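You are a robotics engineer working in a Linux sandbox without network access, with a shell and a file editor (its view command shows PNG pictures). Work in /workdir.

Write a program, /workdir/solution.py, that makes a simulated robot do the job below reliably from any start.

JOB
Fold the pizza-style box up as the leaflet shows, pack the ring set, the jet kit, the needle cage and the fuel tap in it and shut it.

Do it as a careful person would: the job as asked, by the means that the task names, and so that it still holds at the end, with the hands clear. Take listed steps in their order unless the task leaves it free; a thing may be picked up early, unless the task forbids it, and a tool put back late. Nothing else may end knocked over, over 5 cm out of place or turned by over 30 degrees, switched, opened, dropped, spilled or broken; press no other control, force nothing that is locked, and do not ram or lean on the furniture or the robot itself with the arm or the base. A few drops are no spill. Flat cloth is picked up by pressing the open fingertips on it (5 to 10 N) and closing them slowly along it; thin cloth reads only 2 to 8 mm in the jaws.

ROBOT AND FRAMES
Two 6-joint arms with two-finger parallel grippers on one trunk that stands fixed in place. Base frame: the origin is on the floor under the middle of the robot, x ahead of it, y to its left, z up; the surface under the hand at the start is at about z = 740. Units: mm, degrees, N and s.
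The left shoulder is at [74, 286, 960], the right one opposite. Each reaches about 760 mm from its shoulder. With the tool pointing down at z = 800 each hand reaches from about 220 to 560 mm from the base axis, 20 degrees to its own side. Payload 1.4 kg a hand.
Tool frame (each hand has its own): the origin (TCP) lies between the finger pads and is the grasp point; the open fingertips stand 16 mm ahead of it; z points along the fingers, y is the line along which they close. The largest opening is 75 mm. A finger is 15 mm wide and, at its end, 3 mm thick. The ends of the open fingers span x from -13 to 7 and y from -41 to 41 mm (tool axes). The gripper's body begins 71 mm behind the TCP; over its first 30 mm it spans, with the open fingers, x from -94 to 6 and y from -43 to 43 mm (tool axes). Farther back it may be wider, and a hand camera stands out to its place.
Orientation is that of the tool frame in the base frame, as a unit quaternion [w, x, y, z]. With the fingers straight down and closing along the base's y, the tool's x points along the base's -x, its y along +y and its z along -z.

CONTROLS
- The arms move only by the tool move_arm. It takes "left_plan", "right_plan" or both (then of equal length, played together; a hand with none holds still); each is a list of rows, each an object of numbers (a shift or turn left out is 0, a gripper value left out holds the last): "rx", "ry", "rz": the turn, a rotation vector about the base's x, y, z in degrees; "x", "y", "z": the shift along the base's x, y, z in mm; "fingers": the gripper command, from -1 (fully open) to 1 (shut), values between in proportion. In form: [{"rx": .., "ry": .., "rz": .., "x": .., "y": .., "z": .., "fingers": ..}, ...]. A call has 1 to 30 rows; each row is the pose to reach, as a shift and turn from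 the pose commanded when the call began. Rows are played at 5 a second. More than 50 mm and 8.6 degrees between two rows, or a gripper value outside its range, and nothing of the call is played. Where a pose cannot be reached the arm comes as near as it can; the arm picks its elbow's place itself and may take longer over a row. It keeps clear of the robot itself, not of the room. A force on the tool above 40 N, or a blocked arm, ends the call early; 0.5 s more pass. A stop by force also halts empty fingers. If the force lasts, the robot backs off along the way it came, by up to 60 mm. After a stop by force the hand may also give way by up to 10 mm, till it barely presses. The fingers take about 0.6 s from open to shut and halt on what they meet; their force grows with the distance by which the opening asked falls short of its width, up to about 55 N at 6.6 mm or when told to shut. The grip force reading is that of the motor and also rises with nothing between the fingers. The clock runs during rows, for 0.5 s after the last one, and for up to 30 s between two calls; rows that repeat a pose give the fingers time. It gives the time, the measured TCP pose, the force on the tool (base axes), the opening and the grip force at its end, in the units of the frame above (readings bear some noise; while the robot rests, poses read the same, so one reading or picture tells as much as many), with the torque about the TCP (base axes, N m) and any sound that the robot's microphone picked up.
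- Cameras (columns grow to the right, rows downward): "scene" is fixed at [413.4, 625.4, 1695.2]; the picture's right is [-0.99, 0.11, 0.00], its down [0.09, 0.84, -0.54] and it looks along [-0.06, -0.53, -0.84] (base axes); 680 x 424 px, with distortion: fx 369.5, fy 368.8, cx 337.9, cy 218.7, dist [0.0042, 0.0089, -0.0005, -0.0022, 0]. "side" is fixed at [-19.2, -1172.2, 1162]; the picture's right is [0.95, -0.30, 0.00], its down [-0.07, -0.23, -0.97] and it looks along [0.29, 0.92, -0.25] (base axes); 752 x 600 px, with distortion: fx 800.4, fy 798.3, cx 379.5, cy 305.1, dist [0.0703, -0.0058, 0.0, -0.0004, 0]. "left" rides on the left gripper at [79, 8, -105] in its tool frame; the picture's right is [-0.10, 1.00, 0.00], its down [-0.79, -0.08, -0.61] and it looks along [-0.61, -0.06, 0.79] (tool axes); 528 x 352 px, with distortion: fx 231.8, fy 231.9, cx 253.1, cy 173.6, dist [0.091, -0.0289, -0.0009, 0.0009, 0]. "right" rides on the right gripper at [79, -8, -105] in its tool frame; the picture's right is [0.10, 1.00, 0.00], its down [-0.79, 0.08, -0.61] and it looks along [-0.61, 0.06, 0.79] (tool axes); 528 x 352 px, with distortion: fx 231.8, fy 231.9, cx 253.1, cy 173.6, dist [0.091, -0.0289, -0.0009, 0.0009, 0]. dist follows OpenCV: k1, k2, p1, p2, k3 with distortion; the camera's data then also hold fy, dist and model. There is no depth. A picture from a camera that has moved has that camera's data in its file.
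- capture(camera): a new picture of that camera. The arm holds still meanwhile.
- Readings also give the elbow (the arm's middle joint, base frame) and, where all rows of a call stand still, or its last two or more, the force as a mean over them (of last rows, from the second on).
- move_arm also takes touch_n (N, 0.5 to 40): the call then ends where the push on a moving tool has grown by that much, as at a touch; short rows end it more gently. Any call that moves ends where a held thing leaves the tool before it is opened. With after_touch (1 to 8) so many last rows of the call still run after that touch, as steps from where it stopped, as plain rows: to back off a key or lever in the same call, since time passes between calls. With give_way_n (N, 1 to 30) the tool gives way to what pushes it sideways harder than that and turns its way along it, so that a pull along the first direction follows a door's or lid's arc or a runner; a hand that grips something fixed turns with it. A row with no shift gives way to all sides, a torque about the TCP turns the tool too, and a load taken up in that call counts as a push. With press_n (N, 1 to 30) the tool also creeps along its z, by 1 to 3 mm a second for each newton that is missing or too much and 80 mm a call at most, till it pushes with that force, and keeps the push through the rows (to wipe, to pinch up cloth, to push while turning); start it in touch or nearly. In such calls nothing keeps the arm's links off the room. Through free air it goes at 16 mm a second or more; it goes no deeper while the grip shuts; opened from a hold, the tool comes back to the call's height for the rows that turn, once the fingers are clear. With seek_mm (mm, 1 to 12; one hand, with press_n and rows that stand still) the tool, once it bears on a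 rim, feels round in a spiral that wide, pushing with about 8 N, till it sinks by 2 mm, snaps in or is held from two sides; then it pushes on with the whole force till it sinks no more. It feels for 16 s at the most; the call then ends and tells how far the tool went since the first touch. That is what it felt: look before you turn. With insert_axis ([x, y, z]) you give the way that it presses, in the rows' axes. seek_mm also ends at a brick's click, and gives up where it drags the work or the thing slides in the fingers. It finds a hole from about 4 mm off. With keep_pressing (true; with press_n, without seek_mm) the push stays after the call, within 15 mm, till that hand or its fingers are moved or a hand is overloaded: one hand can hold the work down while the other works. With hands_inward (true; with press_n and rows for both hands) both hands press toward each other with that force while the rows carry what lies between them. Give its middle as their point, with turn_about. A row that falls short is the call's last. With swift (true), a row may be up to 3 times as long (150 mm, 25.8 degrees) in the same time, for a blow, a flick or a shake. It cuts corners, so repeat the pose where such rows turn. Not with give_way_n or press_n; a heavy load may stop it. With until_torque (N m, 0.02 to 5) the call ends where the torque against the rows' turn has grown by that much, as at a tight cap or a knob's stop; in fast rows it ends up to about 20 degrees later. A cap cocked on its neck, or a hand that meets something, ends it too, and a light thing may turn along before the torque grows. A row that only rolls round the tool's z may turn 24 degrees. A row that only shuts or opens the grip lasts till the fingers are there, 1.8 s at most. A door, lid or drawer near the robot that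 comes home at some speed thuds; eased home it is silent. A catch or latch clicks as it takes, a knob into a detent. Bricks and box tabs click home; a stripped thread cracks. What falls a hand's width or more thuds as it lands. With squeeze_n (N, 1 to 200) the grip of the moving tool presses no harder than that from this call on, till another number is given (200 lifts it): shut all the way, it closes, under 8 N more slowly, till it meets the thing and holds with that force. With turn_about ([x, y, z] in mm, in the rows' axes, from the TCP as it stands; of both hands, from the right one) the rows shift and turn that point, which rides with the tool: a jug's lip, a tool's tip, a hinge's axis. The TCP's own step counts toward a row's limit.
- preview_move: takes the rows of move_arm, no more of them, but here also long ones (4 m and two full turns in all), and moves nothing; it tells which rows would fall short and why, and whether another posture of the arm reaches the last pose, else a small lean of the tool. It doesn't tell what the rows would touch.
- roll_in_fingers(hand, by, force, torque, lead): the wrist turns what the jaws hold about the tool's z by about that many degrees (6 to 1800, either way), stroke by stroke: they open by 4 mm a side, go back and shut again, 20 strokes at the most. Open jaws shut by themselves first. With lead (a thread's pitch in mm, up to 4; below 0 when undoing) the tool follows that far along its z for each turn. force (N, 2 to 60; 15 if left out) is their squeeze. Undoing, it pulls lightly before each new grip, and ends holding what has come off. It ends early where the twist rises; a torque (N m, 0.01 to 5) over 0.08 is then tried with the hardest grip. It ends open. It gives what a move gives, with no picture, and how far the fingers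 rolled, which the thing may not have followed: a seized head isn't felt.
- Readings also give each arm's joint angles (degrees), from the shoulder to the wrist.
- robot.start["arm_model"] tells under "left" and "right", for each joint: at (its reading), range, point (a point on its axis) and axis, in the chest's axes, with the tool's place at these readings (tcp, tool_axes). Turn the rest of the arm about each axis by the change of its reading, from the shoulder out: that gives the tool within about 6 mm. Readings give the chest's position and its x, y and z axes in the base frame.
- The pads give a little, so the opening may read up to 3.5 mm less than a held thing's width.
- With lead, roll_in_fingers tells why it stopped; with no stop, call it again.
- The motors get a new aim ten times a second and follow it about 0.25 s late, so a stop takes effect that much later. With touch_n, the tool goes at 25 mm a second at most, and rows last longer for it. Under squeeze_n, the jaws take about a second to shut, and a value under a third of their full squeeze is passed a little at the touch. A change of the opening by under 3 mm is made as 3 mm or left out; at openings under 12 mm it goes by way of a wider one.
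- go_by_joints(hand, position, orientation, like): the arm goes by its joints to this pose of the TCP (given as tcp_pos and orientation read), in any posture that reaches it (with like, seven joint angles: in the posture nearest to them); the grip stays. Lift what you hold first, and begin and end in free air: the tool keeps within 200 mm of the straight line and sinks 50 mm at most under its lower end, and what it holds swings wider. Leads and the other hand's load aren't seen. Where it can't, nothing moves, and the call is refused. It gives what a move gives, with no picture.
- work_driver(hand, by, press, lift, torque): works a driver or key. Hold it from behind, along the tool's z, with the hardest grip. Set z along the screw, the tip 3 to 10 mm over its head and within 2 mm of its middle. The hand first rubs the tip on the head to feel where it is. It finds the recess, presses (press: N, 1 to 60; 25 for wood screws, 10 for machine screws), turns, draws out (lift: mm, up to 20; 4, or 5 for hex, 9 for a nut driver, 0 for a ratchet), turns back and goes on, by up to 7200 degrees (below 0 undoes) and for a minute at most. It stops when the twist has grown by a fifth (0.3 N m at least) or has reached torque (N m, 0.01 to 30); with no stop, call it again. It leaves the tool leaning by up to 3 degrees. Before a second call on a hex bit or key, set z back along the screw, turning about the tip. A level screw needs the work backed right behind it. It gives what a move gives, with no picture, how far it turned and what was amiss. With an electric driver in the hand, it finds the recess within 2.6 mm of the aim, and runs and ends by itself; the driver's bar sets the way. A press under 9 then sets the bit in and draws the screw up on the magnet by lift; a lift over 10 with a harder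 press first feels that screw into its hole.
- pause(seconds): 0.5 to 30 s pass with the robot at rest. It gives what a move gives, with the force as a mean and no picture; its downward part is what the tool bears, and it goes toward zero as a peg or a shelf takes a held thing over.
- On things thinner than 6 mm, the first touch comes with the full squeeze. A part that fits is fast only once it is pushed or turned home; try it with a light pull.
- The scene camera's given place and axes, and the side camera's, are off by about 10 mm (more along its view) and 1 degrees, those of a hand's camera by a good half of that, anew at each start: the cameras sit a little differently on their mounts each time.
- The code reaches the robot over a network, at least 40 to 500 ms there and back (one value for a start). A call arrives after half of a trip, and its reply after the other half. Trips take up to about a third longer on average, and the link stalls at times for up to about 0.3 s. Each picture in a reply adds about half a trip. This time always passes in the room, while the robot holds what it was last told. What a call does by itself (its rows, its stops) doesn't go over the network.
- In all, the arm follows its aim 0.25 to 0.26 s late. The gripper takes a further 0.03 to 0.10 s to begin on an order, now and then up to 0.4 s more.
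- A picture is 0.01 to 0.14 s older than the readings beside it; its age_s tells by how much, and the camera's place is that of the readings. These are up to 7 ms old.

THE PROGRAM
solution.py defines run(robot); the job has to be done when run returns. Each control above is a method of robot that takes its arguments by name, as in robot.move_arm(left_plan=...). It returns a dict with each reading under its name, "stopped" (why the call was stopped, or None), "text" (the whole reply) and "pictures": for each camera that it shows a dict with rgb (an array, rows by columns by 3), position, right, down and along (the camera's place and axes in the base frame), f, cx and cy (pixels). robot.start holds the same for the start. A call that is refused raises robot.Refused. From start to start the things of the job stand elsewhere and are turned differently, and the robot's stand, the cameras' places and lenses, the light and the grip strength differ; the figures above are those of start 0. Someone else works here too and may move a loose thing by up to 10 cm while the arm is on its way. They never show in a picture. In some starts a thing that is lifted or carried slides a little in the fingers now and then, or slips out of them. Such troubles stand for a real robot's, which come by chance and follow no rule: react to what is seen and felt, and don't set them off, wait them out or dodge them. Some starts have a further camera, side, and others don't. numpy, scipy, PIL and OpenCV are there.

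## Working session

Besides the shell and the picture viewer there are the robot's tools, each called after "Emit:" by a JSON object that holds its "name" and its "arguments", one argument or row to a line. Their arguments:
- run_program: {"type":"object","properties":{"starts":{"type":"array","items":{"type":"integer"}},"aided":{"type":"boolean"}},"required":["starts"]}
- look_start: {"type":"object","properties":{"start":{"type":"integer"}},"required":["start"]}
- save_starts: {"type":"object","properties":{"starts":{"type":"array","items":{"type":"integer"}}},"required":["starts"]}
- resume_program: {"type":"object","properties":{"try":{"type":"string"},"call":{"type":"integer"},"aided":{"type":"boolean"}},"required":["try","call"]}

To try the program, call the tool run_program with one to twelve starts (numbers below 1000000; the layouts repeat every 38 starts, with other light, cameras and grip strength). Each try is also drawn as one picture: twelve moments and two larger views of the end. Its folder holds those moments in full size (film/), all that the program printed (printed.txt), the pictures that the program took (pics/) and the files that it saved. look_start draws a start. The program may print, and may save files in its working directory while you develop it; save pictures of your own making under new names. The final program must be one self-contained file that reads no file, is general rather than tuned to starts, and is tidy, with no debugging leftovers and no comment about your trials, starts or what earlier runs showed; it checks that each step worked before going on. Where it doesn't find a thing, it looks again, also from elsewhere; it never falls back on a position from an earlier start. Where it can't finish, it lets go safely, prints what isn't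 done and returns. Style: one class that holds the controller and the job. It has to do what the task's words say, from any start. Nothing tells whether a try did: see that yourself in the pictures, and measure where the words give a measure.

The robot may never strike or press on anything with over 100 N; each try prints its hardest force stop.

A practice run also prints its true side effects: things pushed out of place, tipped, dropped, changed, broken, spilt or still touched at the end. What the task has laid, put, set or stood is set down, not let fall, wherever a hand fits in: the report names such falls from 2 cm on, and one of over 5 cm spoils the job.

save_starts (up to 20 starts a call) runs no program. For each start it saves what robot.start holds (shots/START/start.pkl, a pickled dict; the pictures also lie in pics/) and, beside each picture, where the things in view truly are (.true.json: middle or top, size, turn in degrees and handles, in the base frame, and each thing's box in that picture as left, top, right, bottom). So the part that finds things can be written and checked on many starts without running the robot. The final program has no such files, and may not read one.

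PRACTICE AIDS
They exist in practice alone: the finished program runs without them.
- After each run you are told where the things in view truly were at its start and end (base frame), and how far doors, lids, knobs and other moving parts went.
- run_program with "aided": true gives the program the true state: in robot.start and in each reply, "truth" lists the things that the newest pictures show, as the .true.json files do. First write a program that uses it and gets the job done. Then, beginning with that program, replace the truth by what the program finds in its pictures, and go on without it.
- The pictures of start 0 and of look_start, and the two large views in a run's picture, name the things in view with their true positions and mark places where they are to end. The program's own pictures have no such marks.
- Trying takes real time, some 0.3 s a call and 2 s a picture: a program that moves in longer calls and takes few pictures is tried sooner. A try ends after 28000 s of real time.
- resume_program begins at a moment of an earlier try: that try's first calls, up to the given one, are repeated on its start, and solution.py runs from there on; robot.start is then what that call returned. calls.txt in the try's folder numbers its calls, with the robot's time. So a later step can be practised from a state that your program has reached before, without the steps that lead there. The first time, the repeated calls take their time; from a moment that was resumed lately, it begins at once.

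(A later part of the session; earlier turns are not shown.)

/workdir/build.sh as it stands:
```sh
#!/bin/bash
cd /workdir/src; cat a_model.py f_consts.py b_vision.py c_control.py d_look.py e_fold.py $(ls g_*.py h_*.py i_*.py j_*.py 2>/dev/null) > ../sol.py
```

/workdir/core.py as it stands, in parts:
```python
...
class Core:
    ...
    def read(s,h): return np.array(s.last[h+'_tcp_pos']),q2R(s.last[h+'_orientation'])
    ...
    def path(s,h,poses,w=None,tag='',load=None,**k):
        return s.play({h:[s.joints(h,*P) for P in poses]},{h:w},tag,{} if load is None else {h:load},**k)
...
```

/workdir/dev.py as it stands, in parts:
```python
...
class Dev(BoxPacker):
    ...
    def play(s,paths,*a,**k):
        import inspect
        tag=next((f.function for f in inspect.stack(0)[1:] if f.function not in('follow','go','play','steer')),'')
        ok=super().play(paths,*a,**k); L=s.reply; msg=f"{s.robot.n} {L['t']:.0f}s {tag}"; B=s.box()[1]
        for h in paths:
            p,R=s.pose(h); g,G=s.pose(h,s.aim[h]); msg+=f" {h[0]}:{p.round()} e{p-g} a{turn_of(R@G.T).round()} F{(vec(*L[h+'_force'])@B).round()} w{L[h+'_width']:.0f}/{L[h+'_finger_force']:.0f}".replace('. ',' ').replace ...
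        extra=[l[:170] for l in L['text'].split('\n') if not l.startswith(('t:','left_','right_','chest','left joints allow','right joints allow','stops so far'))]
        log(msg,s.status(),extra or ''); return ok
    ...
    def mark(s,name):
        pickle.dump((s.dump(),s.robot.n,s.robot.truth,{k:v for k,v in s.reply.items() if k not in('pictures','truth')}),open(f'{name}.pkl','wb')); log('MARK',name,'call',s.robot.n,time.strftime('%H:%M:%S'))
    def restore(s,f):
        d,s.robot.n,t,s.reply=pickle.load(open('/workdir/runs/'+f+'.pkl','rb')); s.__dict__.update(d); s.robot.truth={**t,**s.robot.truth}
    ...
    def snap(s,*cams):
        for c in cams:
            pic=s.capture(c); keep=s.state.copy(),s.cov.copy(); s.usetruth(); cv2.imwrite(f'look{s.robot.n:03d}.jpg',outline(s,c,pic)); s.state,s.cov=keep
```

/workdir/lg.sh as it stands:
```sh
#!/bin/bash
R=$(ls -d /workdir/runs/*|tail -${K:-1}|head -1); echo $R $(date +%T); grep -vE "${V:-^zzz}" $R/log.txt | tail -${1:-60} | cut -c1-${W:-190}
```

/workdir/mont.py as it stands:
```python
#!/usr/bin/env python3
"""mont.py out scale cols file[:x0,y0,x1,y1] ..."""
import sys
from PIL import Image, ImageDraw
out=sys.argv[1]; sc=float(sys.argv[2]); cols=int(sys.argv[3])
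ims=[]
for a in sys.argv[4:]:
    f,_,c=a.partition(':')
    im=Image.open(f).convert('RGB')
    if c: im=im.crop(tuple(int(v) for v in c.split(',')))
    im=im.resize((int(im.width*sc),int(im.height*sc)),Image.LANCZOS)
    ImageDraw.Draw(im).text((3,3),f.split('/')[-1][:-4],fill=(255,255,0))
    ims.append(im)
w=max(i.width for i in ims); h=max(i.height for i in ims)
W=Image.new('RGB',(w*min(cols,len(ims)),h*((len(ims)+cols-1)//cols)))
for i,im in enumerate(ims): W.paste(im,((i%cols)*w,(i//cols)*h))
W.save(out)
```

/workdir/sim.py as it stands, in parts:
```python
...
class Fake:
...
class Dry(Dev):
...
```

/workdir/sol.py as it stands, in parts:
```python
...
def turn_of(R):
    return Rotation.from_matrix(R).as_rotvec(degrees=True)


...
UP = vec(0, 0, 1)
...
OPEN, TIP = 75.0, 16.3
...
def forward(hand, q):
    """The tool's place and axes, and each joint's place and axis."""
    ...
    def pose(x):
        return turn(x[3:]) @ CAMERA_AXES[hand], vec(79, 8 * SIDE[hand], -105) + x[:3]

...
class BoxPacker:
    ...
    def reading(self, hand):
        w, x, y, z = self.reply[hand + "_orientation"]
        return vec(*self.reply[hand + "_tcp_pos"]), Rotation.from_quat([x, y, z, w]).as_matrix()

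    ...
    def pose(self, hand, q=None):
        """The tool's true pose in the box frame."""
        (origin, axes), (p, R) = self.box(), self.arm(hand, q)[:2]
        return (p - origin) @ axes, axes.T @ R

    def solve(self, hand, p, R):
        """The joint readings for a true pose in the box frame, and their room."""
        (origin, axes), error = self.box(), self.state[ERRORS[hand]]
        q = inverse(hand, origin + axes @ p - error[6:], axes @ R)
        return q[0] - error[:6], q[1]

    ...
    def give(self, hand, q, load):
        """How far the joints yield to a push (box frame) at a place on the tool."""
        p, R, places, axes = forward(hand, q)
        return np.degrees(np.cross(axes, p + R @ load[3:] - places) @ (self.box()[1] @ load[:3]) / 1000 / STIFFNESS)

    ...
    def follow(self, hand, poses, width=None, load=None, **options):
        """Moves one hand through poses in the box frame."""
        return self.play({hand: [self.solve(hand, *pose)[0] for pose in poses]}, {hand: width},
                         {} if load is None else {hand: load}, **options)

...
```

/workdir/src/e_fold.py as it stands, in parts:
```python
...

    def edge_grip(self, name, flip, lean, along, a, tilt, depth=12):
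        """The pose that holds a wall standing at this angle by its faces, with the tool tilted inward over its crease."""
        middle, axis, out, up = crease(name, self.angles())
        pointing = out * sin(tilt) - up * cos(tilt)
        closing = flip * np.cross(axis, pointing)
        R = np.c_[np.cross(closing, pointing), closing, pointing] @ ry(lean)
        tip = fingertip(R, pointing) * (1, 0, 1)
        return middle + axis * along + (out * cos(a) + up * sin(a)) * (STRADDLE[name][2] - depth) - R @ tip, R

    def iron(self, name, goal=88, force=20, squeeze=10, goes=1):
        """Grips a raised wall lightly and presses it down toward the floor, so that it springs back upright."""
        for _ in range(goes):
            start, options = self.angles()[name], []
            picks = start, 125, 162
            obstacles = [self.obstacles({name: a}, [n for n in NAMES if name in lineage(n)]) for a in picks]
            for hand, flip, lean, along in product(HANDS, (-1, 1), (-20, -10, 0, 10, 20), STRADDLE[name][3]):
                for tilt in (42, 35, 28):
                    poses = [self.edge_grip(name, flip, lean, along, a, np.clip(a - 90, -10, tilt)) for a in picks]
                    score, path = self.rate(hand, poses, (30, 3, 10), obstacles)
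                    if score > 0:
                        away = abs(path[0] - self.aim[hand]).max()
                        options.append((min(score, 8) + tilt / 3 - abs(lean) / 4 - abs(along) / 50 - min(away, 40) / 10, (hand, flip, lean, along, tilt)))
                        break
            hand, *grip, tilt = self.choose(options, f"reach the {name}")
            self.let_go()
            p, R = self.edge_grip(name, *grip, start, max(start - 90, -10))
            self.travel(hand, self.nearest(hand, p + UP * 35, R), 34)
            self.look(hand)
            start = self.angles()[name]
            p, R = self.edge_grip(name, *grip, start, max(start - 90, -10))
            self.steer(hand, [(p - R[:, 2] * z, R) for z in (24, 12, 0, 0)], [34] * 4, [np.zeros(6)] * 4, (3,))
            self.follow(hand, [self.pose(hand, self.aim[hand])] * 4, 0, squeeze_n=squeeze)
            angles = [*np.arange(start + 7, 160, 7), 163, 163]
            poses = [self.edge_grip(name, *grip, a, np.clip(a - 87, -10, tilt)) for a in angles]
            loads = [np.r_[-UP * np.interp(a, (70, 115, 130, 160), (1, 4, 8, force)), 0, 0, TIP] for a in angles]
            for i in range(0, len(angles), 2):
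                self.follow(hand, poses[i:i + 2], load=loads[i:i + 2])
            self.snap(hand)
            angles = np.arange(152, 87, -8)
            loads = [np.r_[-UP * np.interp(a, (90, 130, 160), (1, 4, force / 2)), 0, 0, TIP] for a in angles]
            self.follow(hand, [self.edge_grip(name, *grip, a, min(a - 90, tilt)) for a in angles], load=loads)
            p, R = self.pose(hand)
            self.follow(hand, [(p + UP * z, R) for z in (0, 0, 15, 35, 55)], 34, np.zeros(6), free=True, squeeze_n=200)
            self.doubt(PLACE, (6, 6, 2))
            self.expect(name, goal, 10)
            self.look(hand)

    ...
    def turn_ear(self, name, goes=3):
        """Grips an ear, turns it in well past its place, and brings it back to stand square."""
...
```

```bash
cd /workdir && ./lg.sh 60
```

```text
/workdir/runs/037_start7 09:15:32
start 09:13:25
choose reach the right side 12 14.9 right 1 10 30 42
55 163s travel l:[-25 436 190] e[2 0.6 0.5] a[1 1 0] F[4 0 2] w0/42 | 385 -28 8
56 168s travel r:[99 -27 90] e[-0.8 1.2 0.7] a[0 0 0] F[-12 -4 -1] w34/0 | 385 -28 8
57 look right 76/128 d [6.1 3.4 2.6] boxerr [-0.1 -0.1 -0.1] | 385 -28 8
58 170s iron r:[100 -29 51] e[0.3 -0.4 -2.7] a[0 0 0] F[-2 -1 3] w34/0 | 385 -28 8
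59 171s iron r:[98 -29 53] e[-0.9 -1.2 -2.8] a[0 0 0] F[-1 -1 -4] w34/0 | 385 -28 8
60 173s iron r:[100 -29 55] e[1 -0.6 -0.8] a[0 0 0] F[-3 -1 1] w8/0 | 385 -28 8
61 175s iron r:[77 -33 56] e[-10.1 -4.5 0.6] a[0 3 0] F[7 0 4] w3/12 | 372 -34 8 RS=86
62 177s iron r:[65 -32 56] e[-9.3 -3.9 2.1] a[0 3 0] F[4 -1 7] w3/12 | 372 -34 8 RS=100
63 178s iron r:[54 -30 52] e[-7.8 -1.4 2.5] a[1 2 0] F[-1 -2 10] w3/12 | 375 -32 8 RS=116
64 180s iron r:[46 -27 40] e[-5 1.3 -2.7] a[0 0 2] F[-2 -2 15] w3/11 | 382 -30 9 RS=136
65 182s iron r:[47 -27 42] e[0.8 -1.1 0.6] a[0 0 0] F[1 0 4] w3/9 | 382 -30 9 ['stopped in row 3 (right hand): the arm was blocked; the commanded pose is now the measured one']
66 185s iron r:[48 -27 32] e[0.8 -1.1 0.6] a[0 0 0] F[1 -1 5] w3/5 | 381 -30 9 RFE=-7 RBE=-7 ['stopped in row 6 (right hand): the arm was blocked; the commanded pose is now the measured one'
67 188s iron r:[51 -28 28] e[0.3 -1.3 -0.6] a[0 0 0] F[0 -1 5] w3/6 | 376 -32 9 RFE=-3 RBE=-3 ['stopped in row 7 (right hand): the arm was blocked; the commanded pose is now the measured one
69 192s iron r:[80 -31 39] e[-7.9 -2.6 -16.8] a[-1 2 1] F[-12 -2 3] w3/6 | 377 -35 8 RS=85
70 194s iron r:[74 -31 84] e[-6.7 0.1 -10.3] a[0 2 0] F[0 0 -3] w34/0 | 375 -35 8 RS=80
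71 look right 93/130 d [-0.8 -2.8 -1.7] boxerr [-0.1 0.1 0. ] | 375 -35 8
choose reach the left side 30 13.3 right 1 0 0 28
72 201s travel r:[-100 -1 86] e[-1.8 -1.4 -3.1] a[0 -1 0] F[4 4 -2] w34/0 | 375 -35 8
73 look right 116/154 d [0.8 -3.5 -3. ] boxerr [-0.2 0. -0.3] | 375 -35 8
74 204s iron r:[-102 -1 50] e[-4 -1.9 -3.9] a[0 0 1] F[-1 1 3] w34/0 | 375 -35 8
75 205s iron r:[-98 1 53] e[-2.9 -0.6 -3.4] a[0 -1 0] F[-5 -4 1] w34/0 | 375 -35 8
76 209s iron r:[-97 1 54] e[-2 -0.8 -3.1] a[0 -1 0] F[-4 -3 2] w3/12 | 374 -35 8 LS=79
77 210s iron r:[-84 1 53] e[0.8 -0.1 -2.1] a[0 -1 0] F[-5 -4 4] w3/12 | 377 -35 8 LS=91
78 212s iron r:[-72 -1 50] e[0.2 -1.5 -3 ] a[0 -1 0] F[-7 -3 5] w3/12 | 377 -35 8 LS=105
79 213s iron r:[-63 -2 46] e[-1.9 -2.4 -3.2] a[0 -1 0] F[-8 -3 7] w3/12 | 377 -35 8 LS=116
80 215s iron r:[-59 -2 42] e[-5.2 -2.8 -1.1] a[-1 0 0] F[-6 -4 13] w3/13 | 377 -35 8 LS=120
81 216s iron r:[-50 -2 33] e[-2.1 -2.7 -3.2] a[0 0 1] F[3 4 17] w6/14 | 377 -35 8 LS=136
82 218s iron r:[-47 -2 28] e[-3.9 -3.1 1.6] a[-1 0 1] F[-1 1 25] w7/14 | 377 -35 8 LS=141 LFE=-9 LBE=-9
83 220s iron r:[-47 -2 27] e[-3.7 -2.7 0.4] a[0 0 1] F[-1 1 25] w8/14 | 377 -35 8 LS=144 LFE=-14 LBE=-15
85 223s iron r:[-96 -2 50] e[-7.2 -2.8 -5 ] a[0 0 0] F[5 4 -2] w3/15 | 367 -38 9 t1 LS=88 LFE=-5 LBE=-5
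86 225s iron r:[-96 -4 104] e[-0.3 -1.7 -1.7] a[0 -1 0] F[0 0 -4] w34/0 | 370 -37 8 LS=84
87 look right 125/173 d [0.4 -0.7 -0.2] boxerr [-0. 0. -0.1] | 370 -37 8
MARK ironed call 87 09:15:14
```

```bash
cd /workdir && sed -n '63,68p' runs/037_start7/calls.txt | cut -c1-700; grep -h "blocked" runs/*/log.txt | wc -l; grep -B1 -h "blocked" runs/0[0-3][0-6]*/log.txt | cut -c1-220 | head -30; python3 mont.py v/m.png 0.6 2 runs/037_start7/look068.jpg runs/037_start7/look084.jpg
```

```text
63 178.0 s move_arm
64 180.0 s move_arm
65 181.9 s move_arm
66 185.0 s move_arm
67 188.2 s move_arm
68 188.6 s capture
7
59 look left 32/80 d [-2.1 -0.6 1.5] boxerr [0.1 0.1 -0.5] | 454 -4 11
60 185s fold_flat l:[64 53 30] e[-0.7 -1.3 0.7] a[0 0 0] F[1 0 1] w14/0 | 451 -4 11 RS=118 ['stopped in row 27 (left hand): the arm was blocked; the commanded pose is now the measured one']
--
choose reach the right side 27 18.1 left -1 -10 -30 40
63 198s fold_flat l:[59 22 24] e[-0.9 -1.2 0.7] a[0 0 0] F[3 -4 0] w17/0 | 426 -9 11 RS=120 ['stopped in row 30 (left hand): the arm was blocked; the commanded pose is now the measured one']
```

View /workdir/runs/037_start7/film.png

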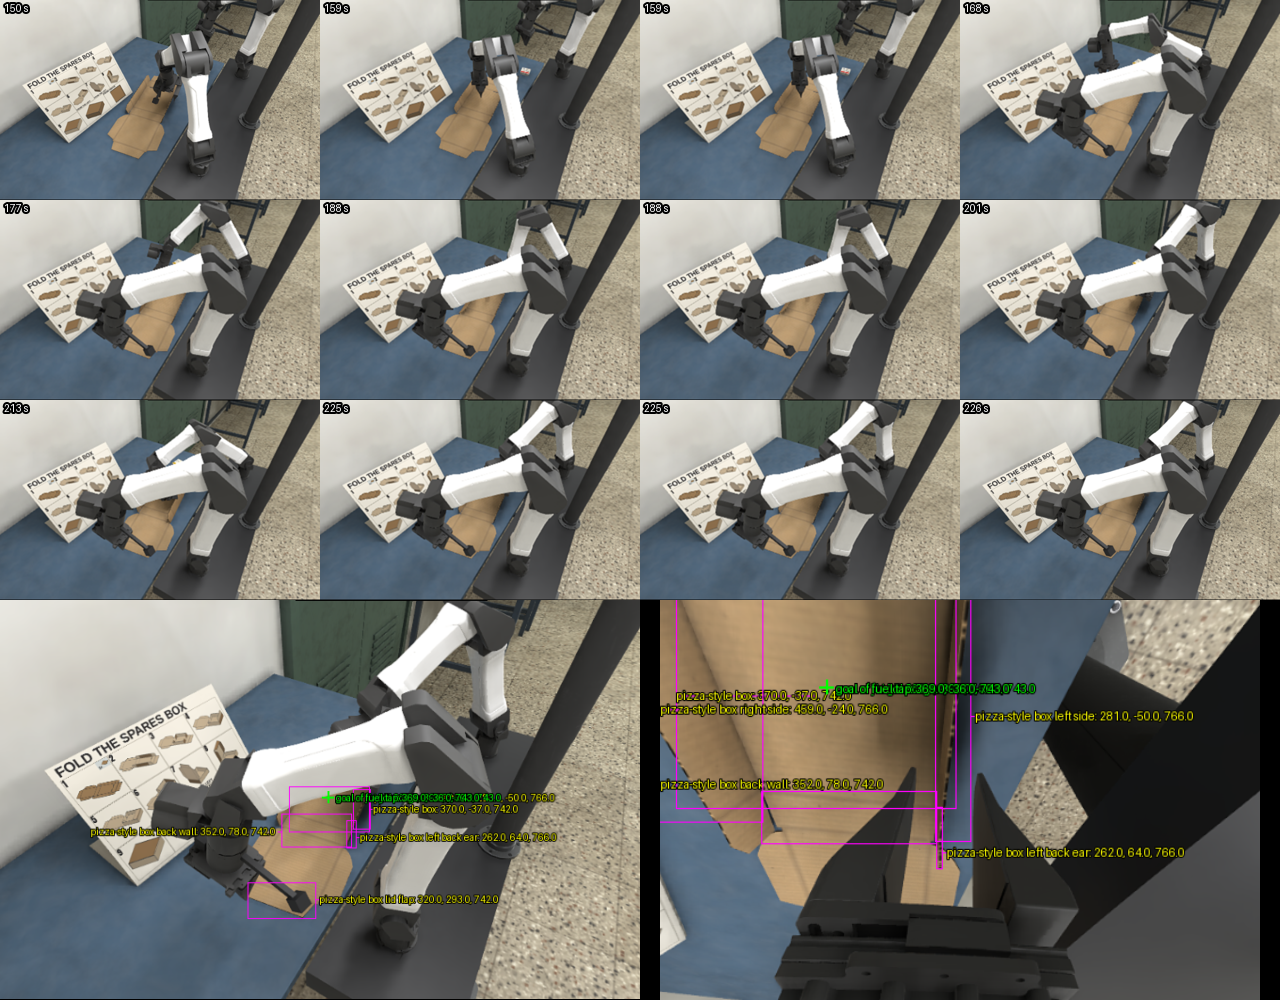

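```bash
cd /workdir && cat > t_give.py <<'E'
from sim import *
import os; os.chdir('/tmp')
s=Dry(Fake(7))
for f,name,grip,tilt in (('057','right side',(1,10,30),42),('057','right side',(1,10,30),28),('057','right side',(1,0,0),15),('073','left side',(1,0,0),28)):
    d=pickle.load(open(f'/workdir/runs/037_start7/look{f}.pkl','rb')); s.__dict__.update(d['me']); s.reply=d['reply']
    for a,F in ((137,10.8),(144,13.6),(151,16.4),(158,19.2),(163,20),(150,25)):
        p,R=s.edge_grip(name,*grip,a,tilt); q,room=s.solve('right',p,R); g=s.give('right',q,np.r_[-UP*F,0,0,TIP])
        (p0,R0),(p1,R1)=forward('right',q)[:2],forward('right',q+g)[:2]
        print(name,tilt,a,F,q.round(),g.round(1),(p1-p0).round(),np.linalg.norm(p1-p0).round(),np.linalg.norm(turn_of(R1@R0.T)).round(1))
E
python3 t_give.py
```

```text
right side 42 137 10.8 [ 30.  33. 136. -35.  92. 107.] [ 0.   4.4  3.  12.   1.5 -3.2] [-67. -42. -77.] 111.0 19.9
right side 42 144 13.6 [ 30.  34. 136. -36.  92. 107.] [ 0.   5.6  3.7 15.1  1.9 -4. ] [-86. -55. -92.] 138.0 25.0
right side 42 151 16.4 [ 30.  34. 137. -37.  93. 107.] [ 0.   6.7  4.4 18.3  2.2 -4.8] [-107.  -68. -104.] 164.0 30.1
right side 42 158 19.2 [ 30.  35. 137. -38.  93. 107.] [ 0.   7.8  5.1 21.4  2.6 -5.7] [-128.  -82. -115.] 190.0 35.2
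right side 42 163 20 [ 30.  36. 138. -39.  93. 107.] [ 0.   8.1  5.2 22.3  2.7 -5.9] [-134.  -86. -117.] 198.0 36.6
right side 42 150 25 [ 30.  34. 137. -37.  93. 107.] [ 0.  10.2  6.7 27.9  3.4 -7.4] [-174. -111. -132.] 245.0 46.0
right side 28 137 10.8 [ 28.  32. 124.  -8.  87. 108.] [ 0.   4.4  3.   9.2  2.7 -2.3] [-61. -40. -65.] 98.0 17.0
right side 28 144 13.6 [ 28.  32. 124.  -9.  87. 108.] [ 0.   5.6  3.8 11.6  3.4 -2.9] [-79. -52. -77.] 122.0 21.4
right side 28 151 16.4 [ 28.  33. 125. -10.  87. 108.] [ 0.   6.7  4.5 14.   4.1 -3.5] [-97. -63. -88.] 145.0 25.7
right side 28 158 19.2 [ 28.  33. 126. -12.  87. 108.] [ 0.   7.8  5.2 16.4  4.7 -4.1] [-115.  -76.  -97.] 169.0 30.1
right side 28 163 20 [ 28.  34. 126. -12.  87. 108.] [ 0.   8.1  5.4 17.1  4.9 -4.3] [-121.  -79.  -99.] 175.0 31.3
right side 28 150 25 [ 28.  33. 125. -10.  87. 108.] [ 0.  10.2  6.9 21.4  6.2 -5.3] [-155. -101. -113.] 217.0 39.3
right side 15 137 10.8 [ 33.  39. 101.  23.  94. 115.] [ 0.   4.6  3.   5.7  1.7 -1.3] [-48. -37. -55.] 82.0 13.6
right side 15 144 13.6 [ 33.  39. 102.  22.  94. 115.] [ 0.   5.8  3.7  7.2  2.1 -1.7] [-62. -48. -65.] 102.0 17.1
right side 15 151 16.4 [ 34.  39. 103.  21.  94. 116.] [ 0.   6.9  4.4  8.7  2.5 -2. ] [-76. -59. -75.] 122.0 20.5
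right side 15 158 19.2 [ 34.  39. 104.  21.  94. 116.] [ 0.   8.1  5.1 10.2  2.9 -2.3] [-90. -70. -84.] 141.0 23.9
right side 15 163 20 [ 34.  39. 104.  20.  94. 116.] [ 0.   8.4  5.3 10.6  3.1 -2.4] [-94. -73. -85.] 147.0 24.9
right side 15 150 25 [ 34.  39. 103.  22.  94. 116.] [ 0.  10.6  6.7 13.3  3.8 -3. ] [-120.  -92. -100.] 181.0 31.3
left side 28 137 10.8 [ 43.  60.  66.  76.  72. -58.] [ 0.   3.5  1.2 -7.1  1.2 -2.1] [ 10.   4. -38.] 40.0 3.9
left side 28 144 13.6 [ 43.  61.  65.  76.  72. -59.] [ 0.   4.4  1.5 -9.   1.5 -2.6] [ 12.   4. -48.] 50.0 4.9
left side 28 151 16.4 [ 43.  62.  64.  76.  72. -59.] [  0.    5.3   1.8 -10.9   1.8  -3.2] [ 14.   4. -58.] 60.0 5.9
left side 28 158 19.2 [ 42.  63.  63.  76.  72. -59.] [  0.    6.3   2.1 -12.7   2.1  -3.7] [ 16.   4. -69.] 71.0 6.8
left side 28 163 20 [ 42.  63.  63.  76.  72. -59.] [  0.    6.5   2.2 -13.2   2.1  -3.9] [ 16.   4. -72.] 74.0 7.1
left side 28 150 25 [ 43.  62.  64.  76.  72. -59.] [  0.    8.1   2.7 -16.5   2.7  -4.9] [ 21.   5. -88.] 91.0 8.9
```

```bash
cd /workdir && python3 - <<'E'
s=open('src/e_fold.py').read()
a=s.index('            angles = [*np.arange(start + 7, 160, 7), 163, 163]'); b=s.index('            p, R = self.pose(hand)\n            self.follow(hand, [(p + UP * z, R) for z in (0, 0, 15, 35, 55)], 34')
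new='''            angles = [*np.arange(start + 7, 140, 7), 142, 147, 151, 155, 158, 160, 160]
            tilts = [min(max(a - 87, -10), np.interp(a, (133, 150), (tilt, last))) for a in angles]
            poses = [self.edge_grip(name, *grip, *pair) for pair in zip(angles, tilts)]
            loads = [np.r_[-UP * np.interp(a, (70, 115, 130, 147, 160), (1, 4, 7, 12, force)), 0, 0, TIP] for a in angles]
            self.follow(hand, poses, load=loads)
            self.snap(hand)
            back = [i for i, a in enumerate(angles) if 87 < a < 156][::-1]
            self.follow(hand, [poses[i] for i in back], load=[loads[i] * (0.5, 0.5, 0.5, 1, 1, 1) for i in back])
'''
s=s[:a]+new+s[b:]
s=s.replace("def iron(self, name, goal=88, force=20, squeeze=10, goes=1):","def iron(self, name, goal=88, force=24, squeeze=7, goes=1, last=30):").replace("along, a, tilt, depth=12)","along, a, tilt, depth=9)").replace("for tilt in (42, 35, 28):","for tilt in (34, 28):")
open('src/e_fold.py','w').write(s)
d=open('dev.py').read()
d=d.replace("""w{L[h+'_width']:.0f}/{L[h+'_finger_force']:.0f}\"""","""w{L[h+'_width']:.0f}/{L[h+'_finger_force']:.0f} D{np.linalg.norm(s.sent[h][0]-s.reading(h)[0]):.0f}\"""")
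open('dev.py','w').write(d)
E
./build.sh; cat > solution.py <<'E'
import sys; sys.path.insert(0,'/workdir')
from dev import *
def run(robot):
    s=Dev(robot); s.restore('034_start7/dragged')
    s.iron('right side',last=5); s.iron('left side'); s.mark('ironed')
    s.turn_ear('right front ear',1); s.mark('rfe'); s.turn_ear('left front ear',1); s.mark('ears')
E
python3 sim.py 7 2>&1 | tail -22
```

```text
32 iron right 4 [-99. -29. 57.] [53. 24. 121. 25. 94. -44.] room 43 gap 314 clr -3
36 iron right 16 [-41. -29. 29.] [38. 65. 58. 79. 72. -63.] room 9 gap 306 clr 0
40 iron right 12 [-86. -29. 58.] [48. 32. 106. 41. 85. -50.] room 9 gap 306 clr 5
42 iron right 5 [-86. -28. 112.] [48. 27. 101. 52. 85. -50.] room 33 gap 297 clr 4
MARK ironed
strokes [0, 1]
choose reach the right front ear with both hands 1 36.3 right [-44. 170. 19.] 1 61 0
44 travel left 9 [-44. 171. 35.] [30. 32. 113. 35. 87. 12.] room 37 gap 47 clr 35
47 team left 10 [-44. 171. 19.] [30. 35. 114. 32. 87. 12.] room 40 gap 55 clr 21
50 travel right 7 [90. -129. 76.] [24. 52. 67. 60. 87. -76.] room 16 gap 47 clr 12
52 turn_ear right 6 [90. -129. 44.] [24. 54. 70. 55. 87. -76.] room 17 gap 133 clr -3
59 turn_ear right 32 [43. -90. 42.] [25. 50. 77. 47. 88. 13.] room 16 gap 62 clr -6
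61 turn_ear right 5 [42. -89. 97.] [25. 46. 72. 57. 88. 13.] room 19 gap 128 clr 12
MARK rfe
strokes [0, 1]
choose reach the left front ear with both hands 1 35.9 right 1 57 0
65 travel right 14 [-89. -130. 76.] [18. 10. 134. 31. 88. 102.] room 16 gap 136 clr 12
68 turn_ear right 6 [-89. -130. 44.] [18. 16. 136. 23. 88. 102.] room 16 gap 149 clr -3
75 turn_ear right 32 [-44. -90. 42.] [27. 37. 102. 39. 87. 24.] room 16 gap 58 clr -3
77 turn_ear right 5 [-44. -90. 97.] [27. 31. 98. 50. 87. 24.] room 32 gap 128 clr 29
MARK ears
 4.660574436187744
```

Emit:
{"name": "resume_program", "arguments": {
  "try": "034_start7",
  "call": 54,
  "aided": true
}}

```text
start 7: the program crashed; ended at 237 s after 31 calls; force stops 0; side effects: po box lid is still touched; picture: runs/038_start7/film.png
truly, at the start (base frame, mm): pizza-style box middle [380.0, 66.0, 741.0], turned 10.0 degrees; ring set middle [274.0, -379.0, 749.0], turned 7.0 degrees; pizza-style box inside top [379.0, 67.0, 743.0], turned 10.0 degrees; jet kit middle [302.0, -273.0, 750.0], turned 102.0 degrees; needle cage middle [389.0, -245.0, 750.0], turned -100.0 degrees; fuel tap middle [463.0, -367.0, 750.0], turned -101.0 degrees; pizza-style box left side middle [270.0, 47.0, 741.0], turned to 0.0 degrees (shut 90.0, open 0.0); pizza-style box left front ear middle [289.0, -69.0, 741.0], turned to -0.0 degrees (shut 90.0, open 0.0); pizza-style box front wall middle [399.0, -49.0, 741.0], turned to -0.0 degrees (shut 90.0, open 0.0); pizza-style box wall top middle [403.0, -77.0, 741.0], turned to -0.0 degrees (shut 90.0, open 0.0); pizza-style box inner wall middle [408.0, -104.0, 741.0], turned to 0.0 degrees (shut 90.0, open 0.0); pizza-style box left back ear middle [251.0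, 161.0, 741.0], turned to 0.0 degrees (shut 90.0, open 0.0); pizza-style box back wall middle [360.0, 180.0, 741.0], turned to -0.0 degrees (shut 90.0, open 0.0); pizza-style box right side middle [489.0, 84.0, 741.0], turned to 0.0 degrees (shut 90.0, open 0.0); pizza-style box right front ear middle [508.0, -32.0, 741.0], turned to -0.0 degrees (shut 90.0, open 0.0); pizza-style box right back ear middle [470.0, 198.0, 741.0], turned to 0.0 degrees (shut 90.0, open 0.0)
truly, at the end (base frame, mm): pizza-style box middle [396.0, -33.0, 742.0], turned 1.0 degrees; ring set middle [274.0, -379.0, 749.0], turned 7.0 degrees; pizza-style box inside top [396.0, -31.0, 743.0], turned 1.0 degrees; jet kit middle [289.0, -287.0, 750.0], turned 119.0 degrees; needle cage middle [376.0, -266.0, 750.0], turned -71.0 degrees; fuel tap middle [463.0, -367.0, 750.0], turned -101.0 degrees; pizza-style box right front ear middle [464.0, -131.0, 773.0], turned to 69.5 degrees (shut 90.0, open 0.0); pizza-style box lid middle [392.0, 194.0, 741.0], turned to 0.1 degrees (shut 90.0, open 0.0); pizza-style box back wall middle [394.0, 83.0, 741.0], turned to -0.1 degrees (shut 90.0, open 0.0); pizza-style box left back ear middle [302.0, 81.0, 765.0], turned to -5.8 degrees (shut 90.0, open 0.0); pizza-style box left lid wing middle [291.0, 196.0, 742.0], turned to 0.5 degrees (shut 90.0, open 0.0); pizza-style box front wall middle [398.0, -149.0, 742.0], turned to 0.3 degrees (shut 90.0, open 0.0); pizza-style box wall top middle [398.0, -177.0, 742.0], turned to 0.0 degrees (shut 90.0, open 0.0); pizza-style box right side middle [489.0, -32.0, 765.0], turned to 73.9 degrees (shut 90.0, open 0.0); pizza-style box inner wall middle [399.0, -205.0, 742.0], turned to -0.0 degrees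 (shut 90.0, open 0.0); pizza-style box right back ear middle [489.0, 84.0, 765.0], turned to -2.8 degrees (shut 90.0, open 0.0)
truly, parts that move: pizza-style box left side turns from 90 (shut) to 0 (open) degrees: 0 at the start, 0 to 144.1 on the way, 83.1 at the end; pizza-style box left front ear turns from 90 (shut) to 0 (open) degrees: -0 at the start, -15.7 to -0 on the way, -5.6 at the end; pizza-style box front wall turns from 90 (shut) to 0 (open) degrees: -0 at the start, -0 to 1.2 on the way, 0.3 at the end; pizza-style box wall top turns from 90 (shut) to 0 (open) degrees: -0 at the start, -0 to 0.1 on the way, 0 at the end; pizza-style box inner wall turns from 90 (shut) to 0 (open) degrees: 0 at the start, -0.1 to 0 on the way, -0 at the end; pizza-style box left back ear turns from 90 (shut) to 0 (open) degrees: 0 at the start, -15.9 to 0 on the way, -5.8 at the end; pizza-style box back wall turns from 90 (shut) to 0 (open) degrees: -0 at the start, -5.6 to 2.3 on the way, -0.1 at the end; pizza-style box right side turns from 90 (shut) to 0 (open) degrees: 0 at the start, 0 to 98.9 on the way, 73.9 at the end
Traceback (most recent call last):
  File "solution.py", line 6, in run
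    s.turn_ear('right front ear',1); s.mark('rfe'); s.turn_ear('left front ear',1); s.mark('ears')
    ~~~~~~~~~~^^^^^^^^^^^^^^^^^^^^^
  File "/workdir/sol.py", line 853, in turn_ear
    raise Unfinished(f"turn in the {name}")
sol.Unfinished: turn in the right front ear
```

```bash
cd /workdir && ./lg.sh 60
```

```text
/workdir/runs/038_start7 09:21:16
start 09:18:39
choose reach the right side 12 11.8 right 1 10 30 34
55 163s travel l:[-24 436 190] e[2.4 0.9 0.5] a[1 1 0] F[4 0 2] w0/42 D2 | 385 -28 8
56 168s travel r:[100 -27 93] e[-0.5 1.3 0.8] a[0 0 0] F[-14 -3 0] w34/0 D8 | 385 -28 8
57 look right 79/130 d [5.6 2.9 2.8] boxerr [-0.1 -0.1 -0.1] | 385 -28 8
58 170s iron r:[102 -28 55] e[1.6 0.1 -1.6] a[0 0 0] F[0 -1 4] w34/0 D14 | 385 -28 8
59 171s iron r:[95 -30 53] e[-4.4 -1.4 -4.8] a[0 1 0] F[13 3 -2] w34/0 D15 | 385 -28 8
60 173s iron r:[101 -31 58] e[1.4 -2.7 -0.1] a[0 0 0] F[0 -1 2] w12/0 D8 | 385 -28 8
61 177s iron r:[56 -39 13] e[9.2 -10 -18.9] a[-3 -3 -1] F[6 2 24] w3/5 D141 | 366 -37 8 RS=99
63 182s iron r:[87 -33 52] e[0.2 -4.1 -6.3] a[-1 0 0] F[-10 -1 1] w3/5 D6 | 387 -30 8 t9 RS=82
64 184s iron r:[89 -32 109] e[1.1 0.8 1.3] a[0 -1 0] F[-1 0 -3] w34/0 D17 | 381 -31 7 RS=76
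65 look right 87/128 d [-2.1 -1.5 -3.9] boxerr [-0. 0. 0.] | 381 -31 7
choose reach the left side 28 12.7 right 1 0 -30 28
66 191s travel r:[-99 -31 89] e[0.3 -1.6 -2.7] a[0 0 0] F[4 4 -1] w34/0 D8 | 381 -31 7
67 look right 132/192 d [2.1 -1.9 -1.8] boxerr [-0.2 0. -0.3] | 381 -31 7
68 193s iron r:[-100 -30 56] e[-1 -0.3 -1.3] a[0 0 0] F[0 0 3] w34/0 D7 | 381 -31 7
69 194s iron r:[-99 -29 57] e[-1.1 0 -0.3] a[0 0 0] F[-4 -4 1] w34/0 D3 | 381 -31 7
70 196s iron r:[-99 -29 57] e[-0.5 -0.3 -0.4] a[0 0 0] F[-3 -2 1] w13/0 D4 | 381 -31 7
71 201s iron r:[-41 -32 23] e[-0.8 -2.9 -6.2] a[0 0 1] F[2 2 27] w9/11 D90 | 391 -29 6 LS=144 LFE=-14 LBE=-14
73 204s iron r:[-55 -34 34] e[0.3 -1 -0.5] a[0 0 0] F[-2 -1 1] w2/20 D0 | 397 -29 6 LS=118 LFE=-6 LBE=-6 ['stopped in row 7 (right hand): the held thing left the tool; the commanded pose is 
74 206s iron r:[-51 -32 90] e[3.9 1.4 1.3] a[0 0 0] F[-2 -1 -4] w34/0 D14 | 405 -27 7 LS=83
75 look right 65/104 d [2.5 3.2 1.2] boxerr [-0. -0.1 0.1] | 405 -27 7
MARK ironed call 75 09:19:48
strokes [0, 1]
choose reach the right front ear with both hands 1 36.8 right [-44. 170. 19.] 1 60 0
76 211s travel r:[-155 -357 191] e[-4.8 0 1.2] a[0 1 1] F[3 -2 2] w34/0 D5 | 405 -27 7
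77 214s travel l:[-49 172 35] e[-5.1 1.9 -0.6] a[1 1 -1] F[1 0 2] w0/42 D8 | 405 -27 7
78 217s team l:[-44 171 16] e[-0.1 0.8 -3.1] a[0 0 0] F[0 0 17] w0/42 D32 | 405 -27 7
79 221s travel r:[96 -129 72] e[-3.8 1.4 -2.8] a[0 0 1] F[-1 0 3] w31/0 D12 | 405 -27 7
80 look right 133/186 d [-3.2 5.1 1.4] boxerr [-0. -0.1 0. ] | 405 -27 7
81 224s turn_ear r:[113 -123 25] e[30.2 11.9 -16 ] a[2 -8 0] F[-20 -4 0] w2/58 D8 | 415 -25 10 t1 RS=81 RFE=-1 BW=-6 LID=4
83 235s turn_ear r:[27 -100 41] e[-16.6 -8.9 -1.8] a[-1 4 -1] F[9 1 -1] w2/58 D26 | 396 -33 1 t3 RS=76 RFE=80 BW=2 LID=1
84 237s turn_ear r:[26 -102 99] e[-0.8 -1.7 2.8] a[0 0 0] F[0 -1 -3] w20/0 D15 | 396 -33 1 RS=74 RFE=70 BW=-0
85 look right 118/152 d [1.6 -0.2 -1.4] boxerr [-0.1 0.1 -0.3] | 396 -33 1
```

```bash
cd /workdir && ls runs | grep -E "^01[6-9]"; tail -32 runs/018_start7/log.txt | cut -c1-200
```

```text
016_start7
017_start7
018_start7
019_start7
a 103
55 103s run r:[-71 -31 53] e[15.6 -0.5 -1.1] a[0 -3 0] F[-9 -4 3] w0 | 396 73 12 LS=119
a 112
56 104s run r:[-66 -31 50] e[14.5 -1.5 -2.5] a[0 -3 0] F[-9 -5 3] w0 | 396 73 12 LS=126
a 121
57 106s run r:[-62 -31 46] e[13.4 -2.5 -4.3] a[0 -3 0] F[-10 -5 5] w0 | 396 73 12 LS=135
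a 130
58 107s run r:[-61 -31 44] e[10 -2.8 -3.8] a[-1 -3 0] F[-12 -5 7] w0 | 396 73 12 LS=139 LFE=-7 LBE=-7
a 138
59 108s run r:[-58 -31 41] e[7.6 -3.4 -2.9] a[-1 -2 0] F[-13 -4 11] w0 | 396 73 12 LS=143 LFE=-17 LBE=-17
a 147
60 110s run r:[-57 -31 38] e[4.7 -3.5 -1.4] a[-1 -1 0] F[-11 -3 14] w0 | 396 73 12 LS=147 LFE=-28 LBE=-28
a 156
61 111s run r:[-56 -31 34] e[2.3 -2.9 -0.6] a[-2 -1 0] F[-10 -2 17] w0 | 396 73 12 LS=153 LFE=-48 LBE=-48
a 165
62 113s run r:[-55 -30 28] e[0.1 -2.3 -1.4] a[-2 -1 0] F[-6 0 22] w0 | 396 73 12 LS=161 LFE=-77 LBE=-77
63 look right 141/195 d [-1.2 2.2 2.8] boxerr [0.1 0.1 -0.2] | 396 73 12
a 156
64 115s run r:[-55 -28 34] e[3 -0.5 -0.9] a[-1 -1 1] F[-1 6 10] w0 | 396 73 12
a 138
65 116s run r:[-56 -28 38] e[10.4 -0.4 -6 ] a[-1 -2 1] F[1 4 1] w0 | 396 73 12 LS=157 LFE=-68 LBE=-68
a 121
66 118s run r:[-61 -27 48] e[14.6 1.4 -2.6] a[0 -3 1] F[5 4 -1] w0 | 396 73 12 LS=142 LFE=-41 LBE=-41
a 103
67 119s run r:[-73 -28 55] e[13.6 3 1.7] a[1 -3 0] F[5 2 -2] w0 | 396 73 12 LS=122
a 85
68 120s run r:[-99 -37 46] e[-0.7 -2.2 -7.1] a[-1 0 0] F[5 3 -3] w0 | 396 73 12 LS=93
a 67
69 122s run r:[-109 -34 43] e[1.9 -0.4 -6.2] a[0 -1 0] F[4 4 -3] w0 | 396 73 12
70 123s run r:[-104 -30 97] e[7 3.4 -1.9] a[1 -2 0] F[0 0 -3] w0 | 396 73 12
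71 look right 117/145 d [-3.5 -3.7 -4.3] boxerr [0. 0. 0.1] | 396 73 12
MARK end call 71 07:09:17
```

```bash
cd /workdir && python3 mont.py v/m.png 0.7 2 runs/038_start7/look072.jpg runs/037_start7/look084.jpg
```

```text
(no output)
```

View /workdir/v/m.png

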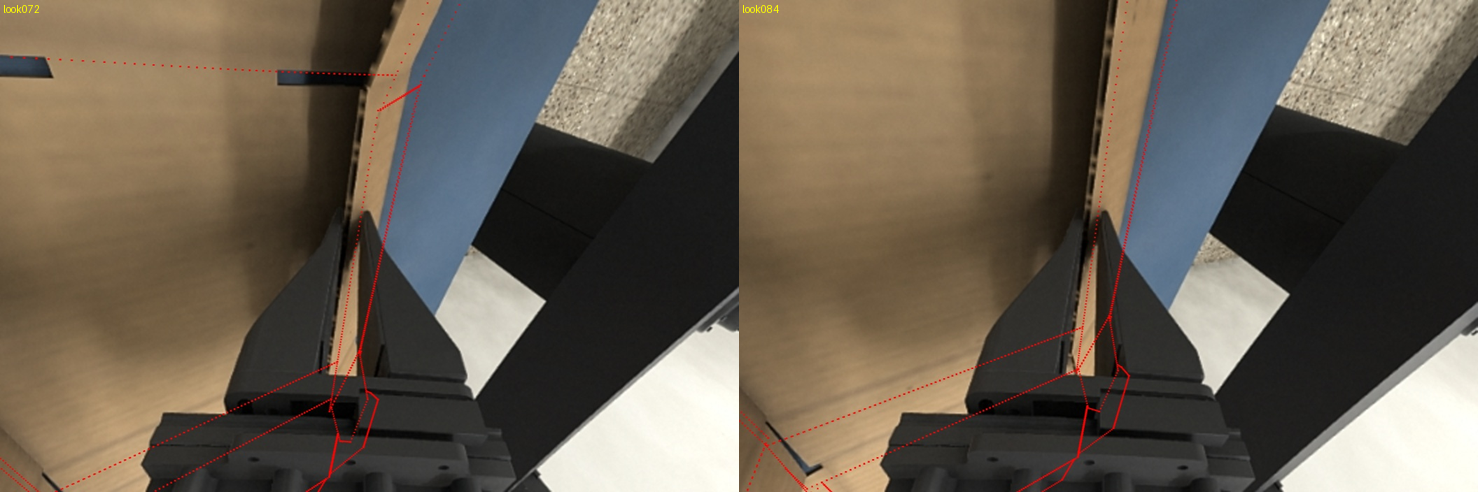

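```bash
cd /workdir
cat t_env.py; python3 t_env.py; ls -la v | tail
```

```text
from dev import *
def top(pic,R,c,z=740,step=4,xs=(60,1000),ys=(-600,760)):
    X,Y=np.meshgrid(np.arange(*xs,step),np.arange(*ys,step),indexing='ij')
    u=project(pic,np.dstack([X,Y,np.full(X.shape,z)]).astype(float),R,c)
    return cv2.remap(pic['rgb'],u[...,0].astype(np.float32),u[...,1].astype(np.float32),cv2.INTER_LINEAR)
if __name__=='__main__':
    T=[]
    for n in range(38):
        pic=pickle.load(open(f'shots/{n}/start.pkl','rb'))['pictures']['scene']
        im=top(pic,np.array([pic['right'],pic['down'],pic['along']]).T,np.array(pic['position']),step=5)[::-1,::-1].copy()
        for x in (170,400,600): cv2.line(im,(0,(1000-x)//5),(300,(1000-x)//5),(255,0,0),1)
        cv2.line(im,(760//5,0),(760//5,300),(255,255,0),1)
        cv2.putText(im,str(n),(3,14),0,.5,(255,255,0),2); T.append(im)
    T+= [T[0]*0]*4
    cv2.imwrite('v/m.png',np.vstack([np.hstack(T[i:i+6]) for i in range(0,42,6)])[...,::-1])
total 3584
drwxr-xr-x 2 agent agent    4096 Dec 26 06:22 .
drwxr-xr-x 9 agent agent    4096 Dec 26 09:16 ..
-rw-r--r-- 1 agent agent   45743 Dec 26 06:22 id.pkl
-rw-r--r-- 1 agent agent  767703 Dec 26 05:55 leaf.png
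-rw-r--r-- 1 agent agent 2840774 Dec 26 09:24 m.png
```

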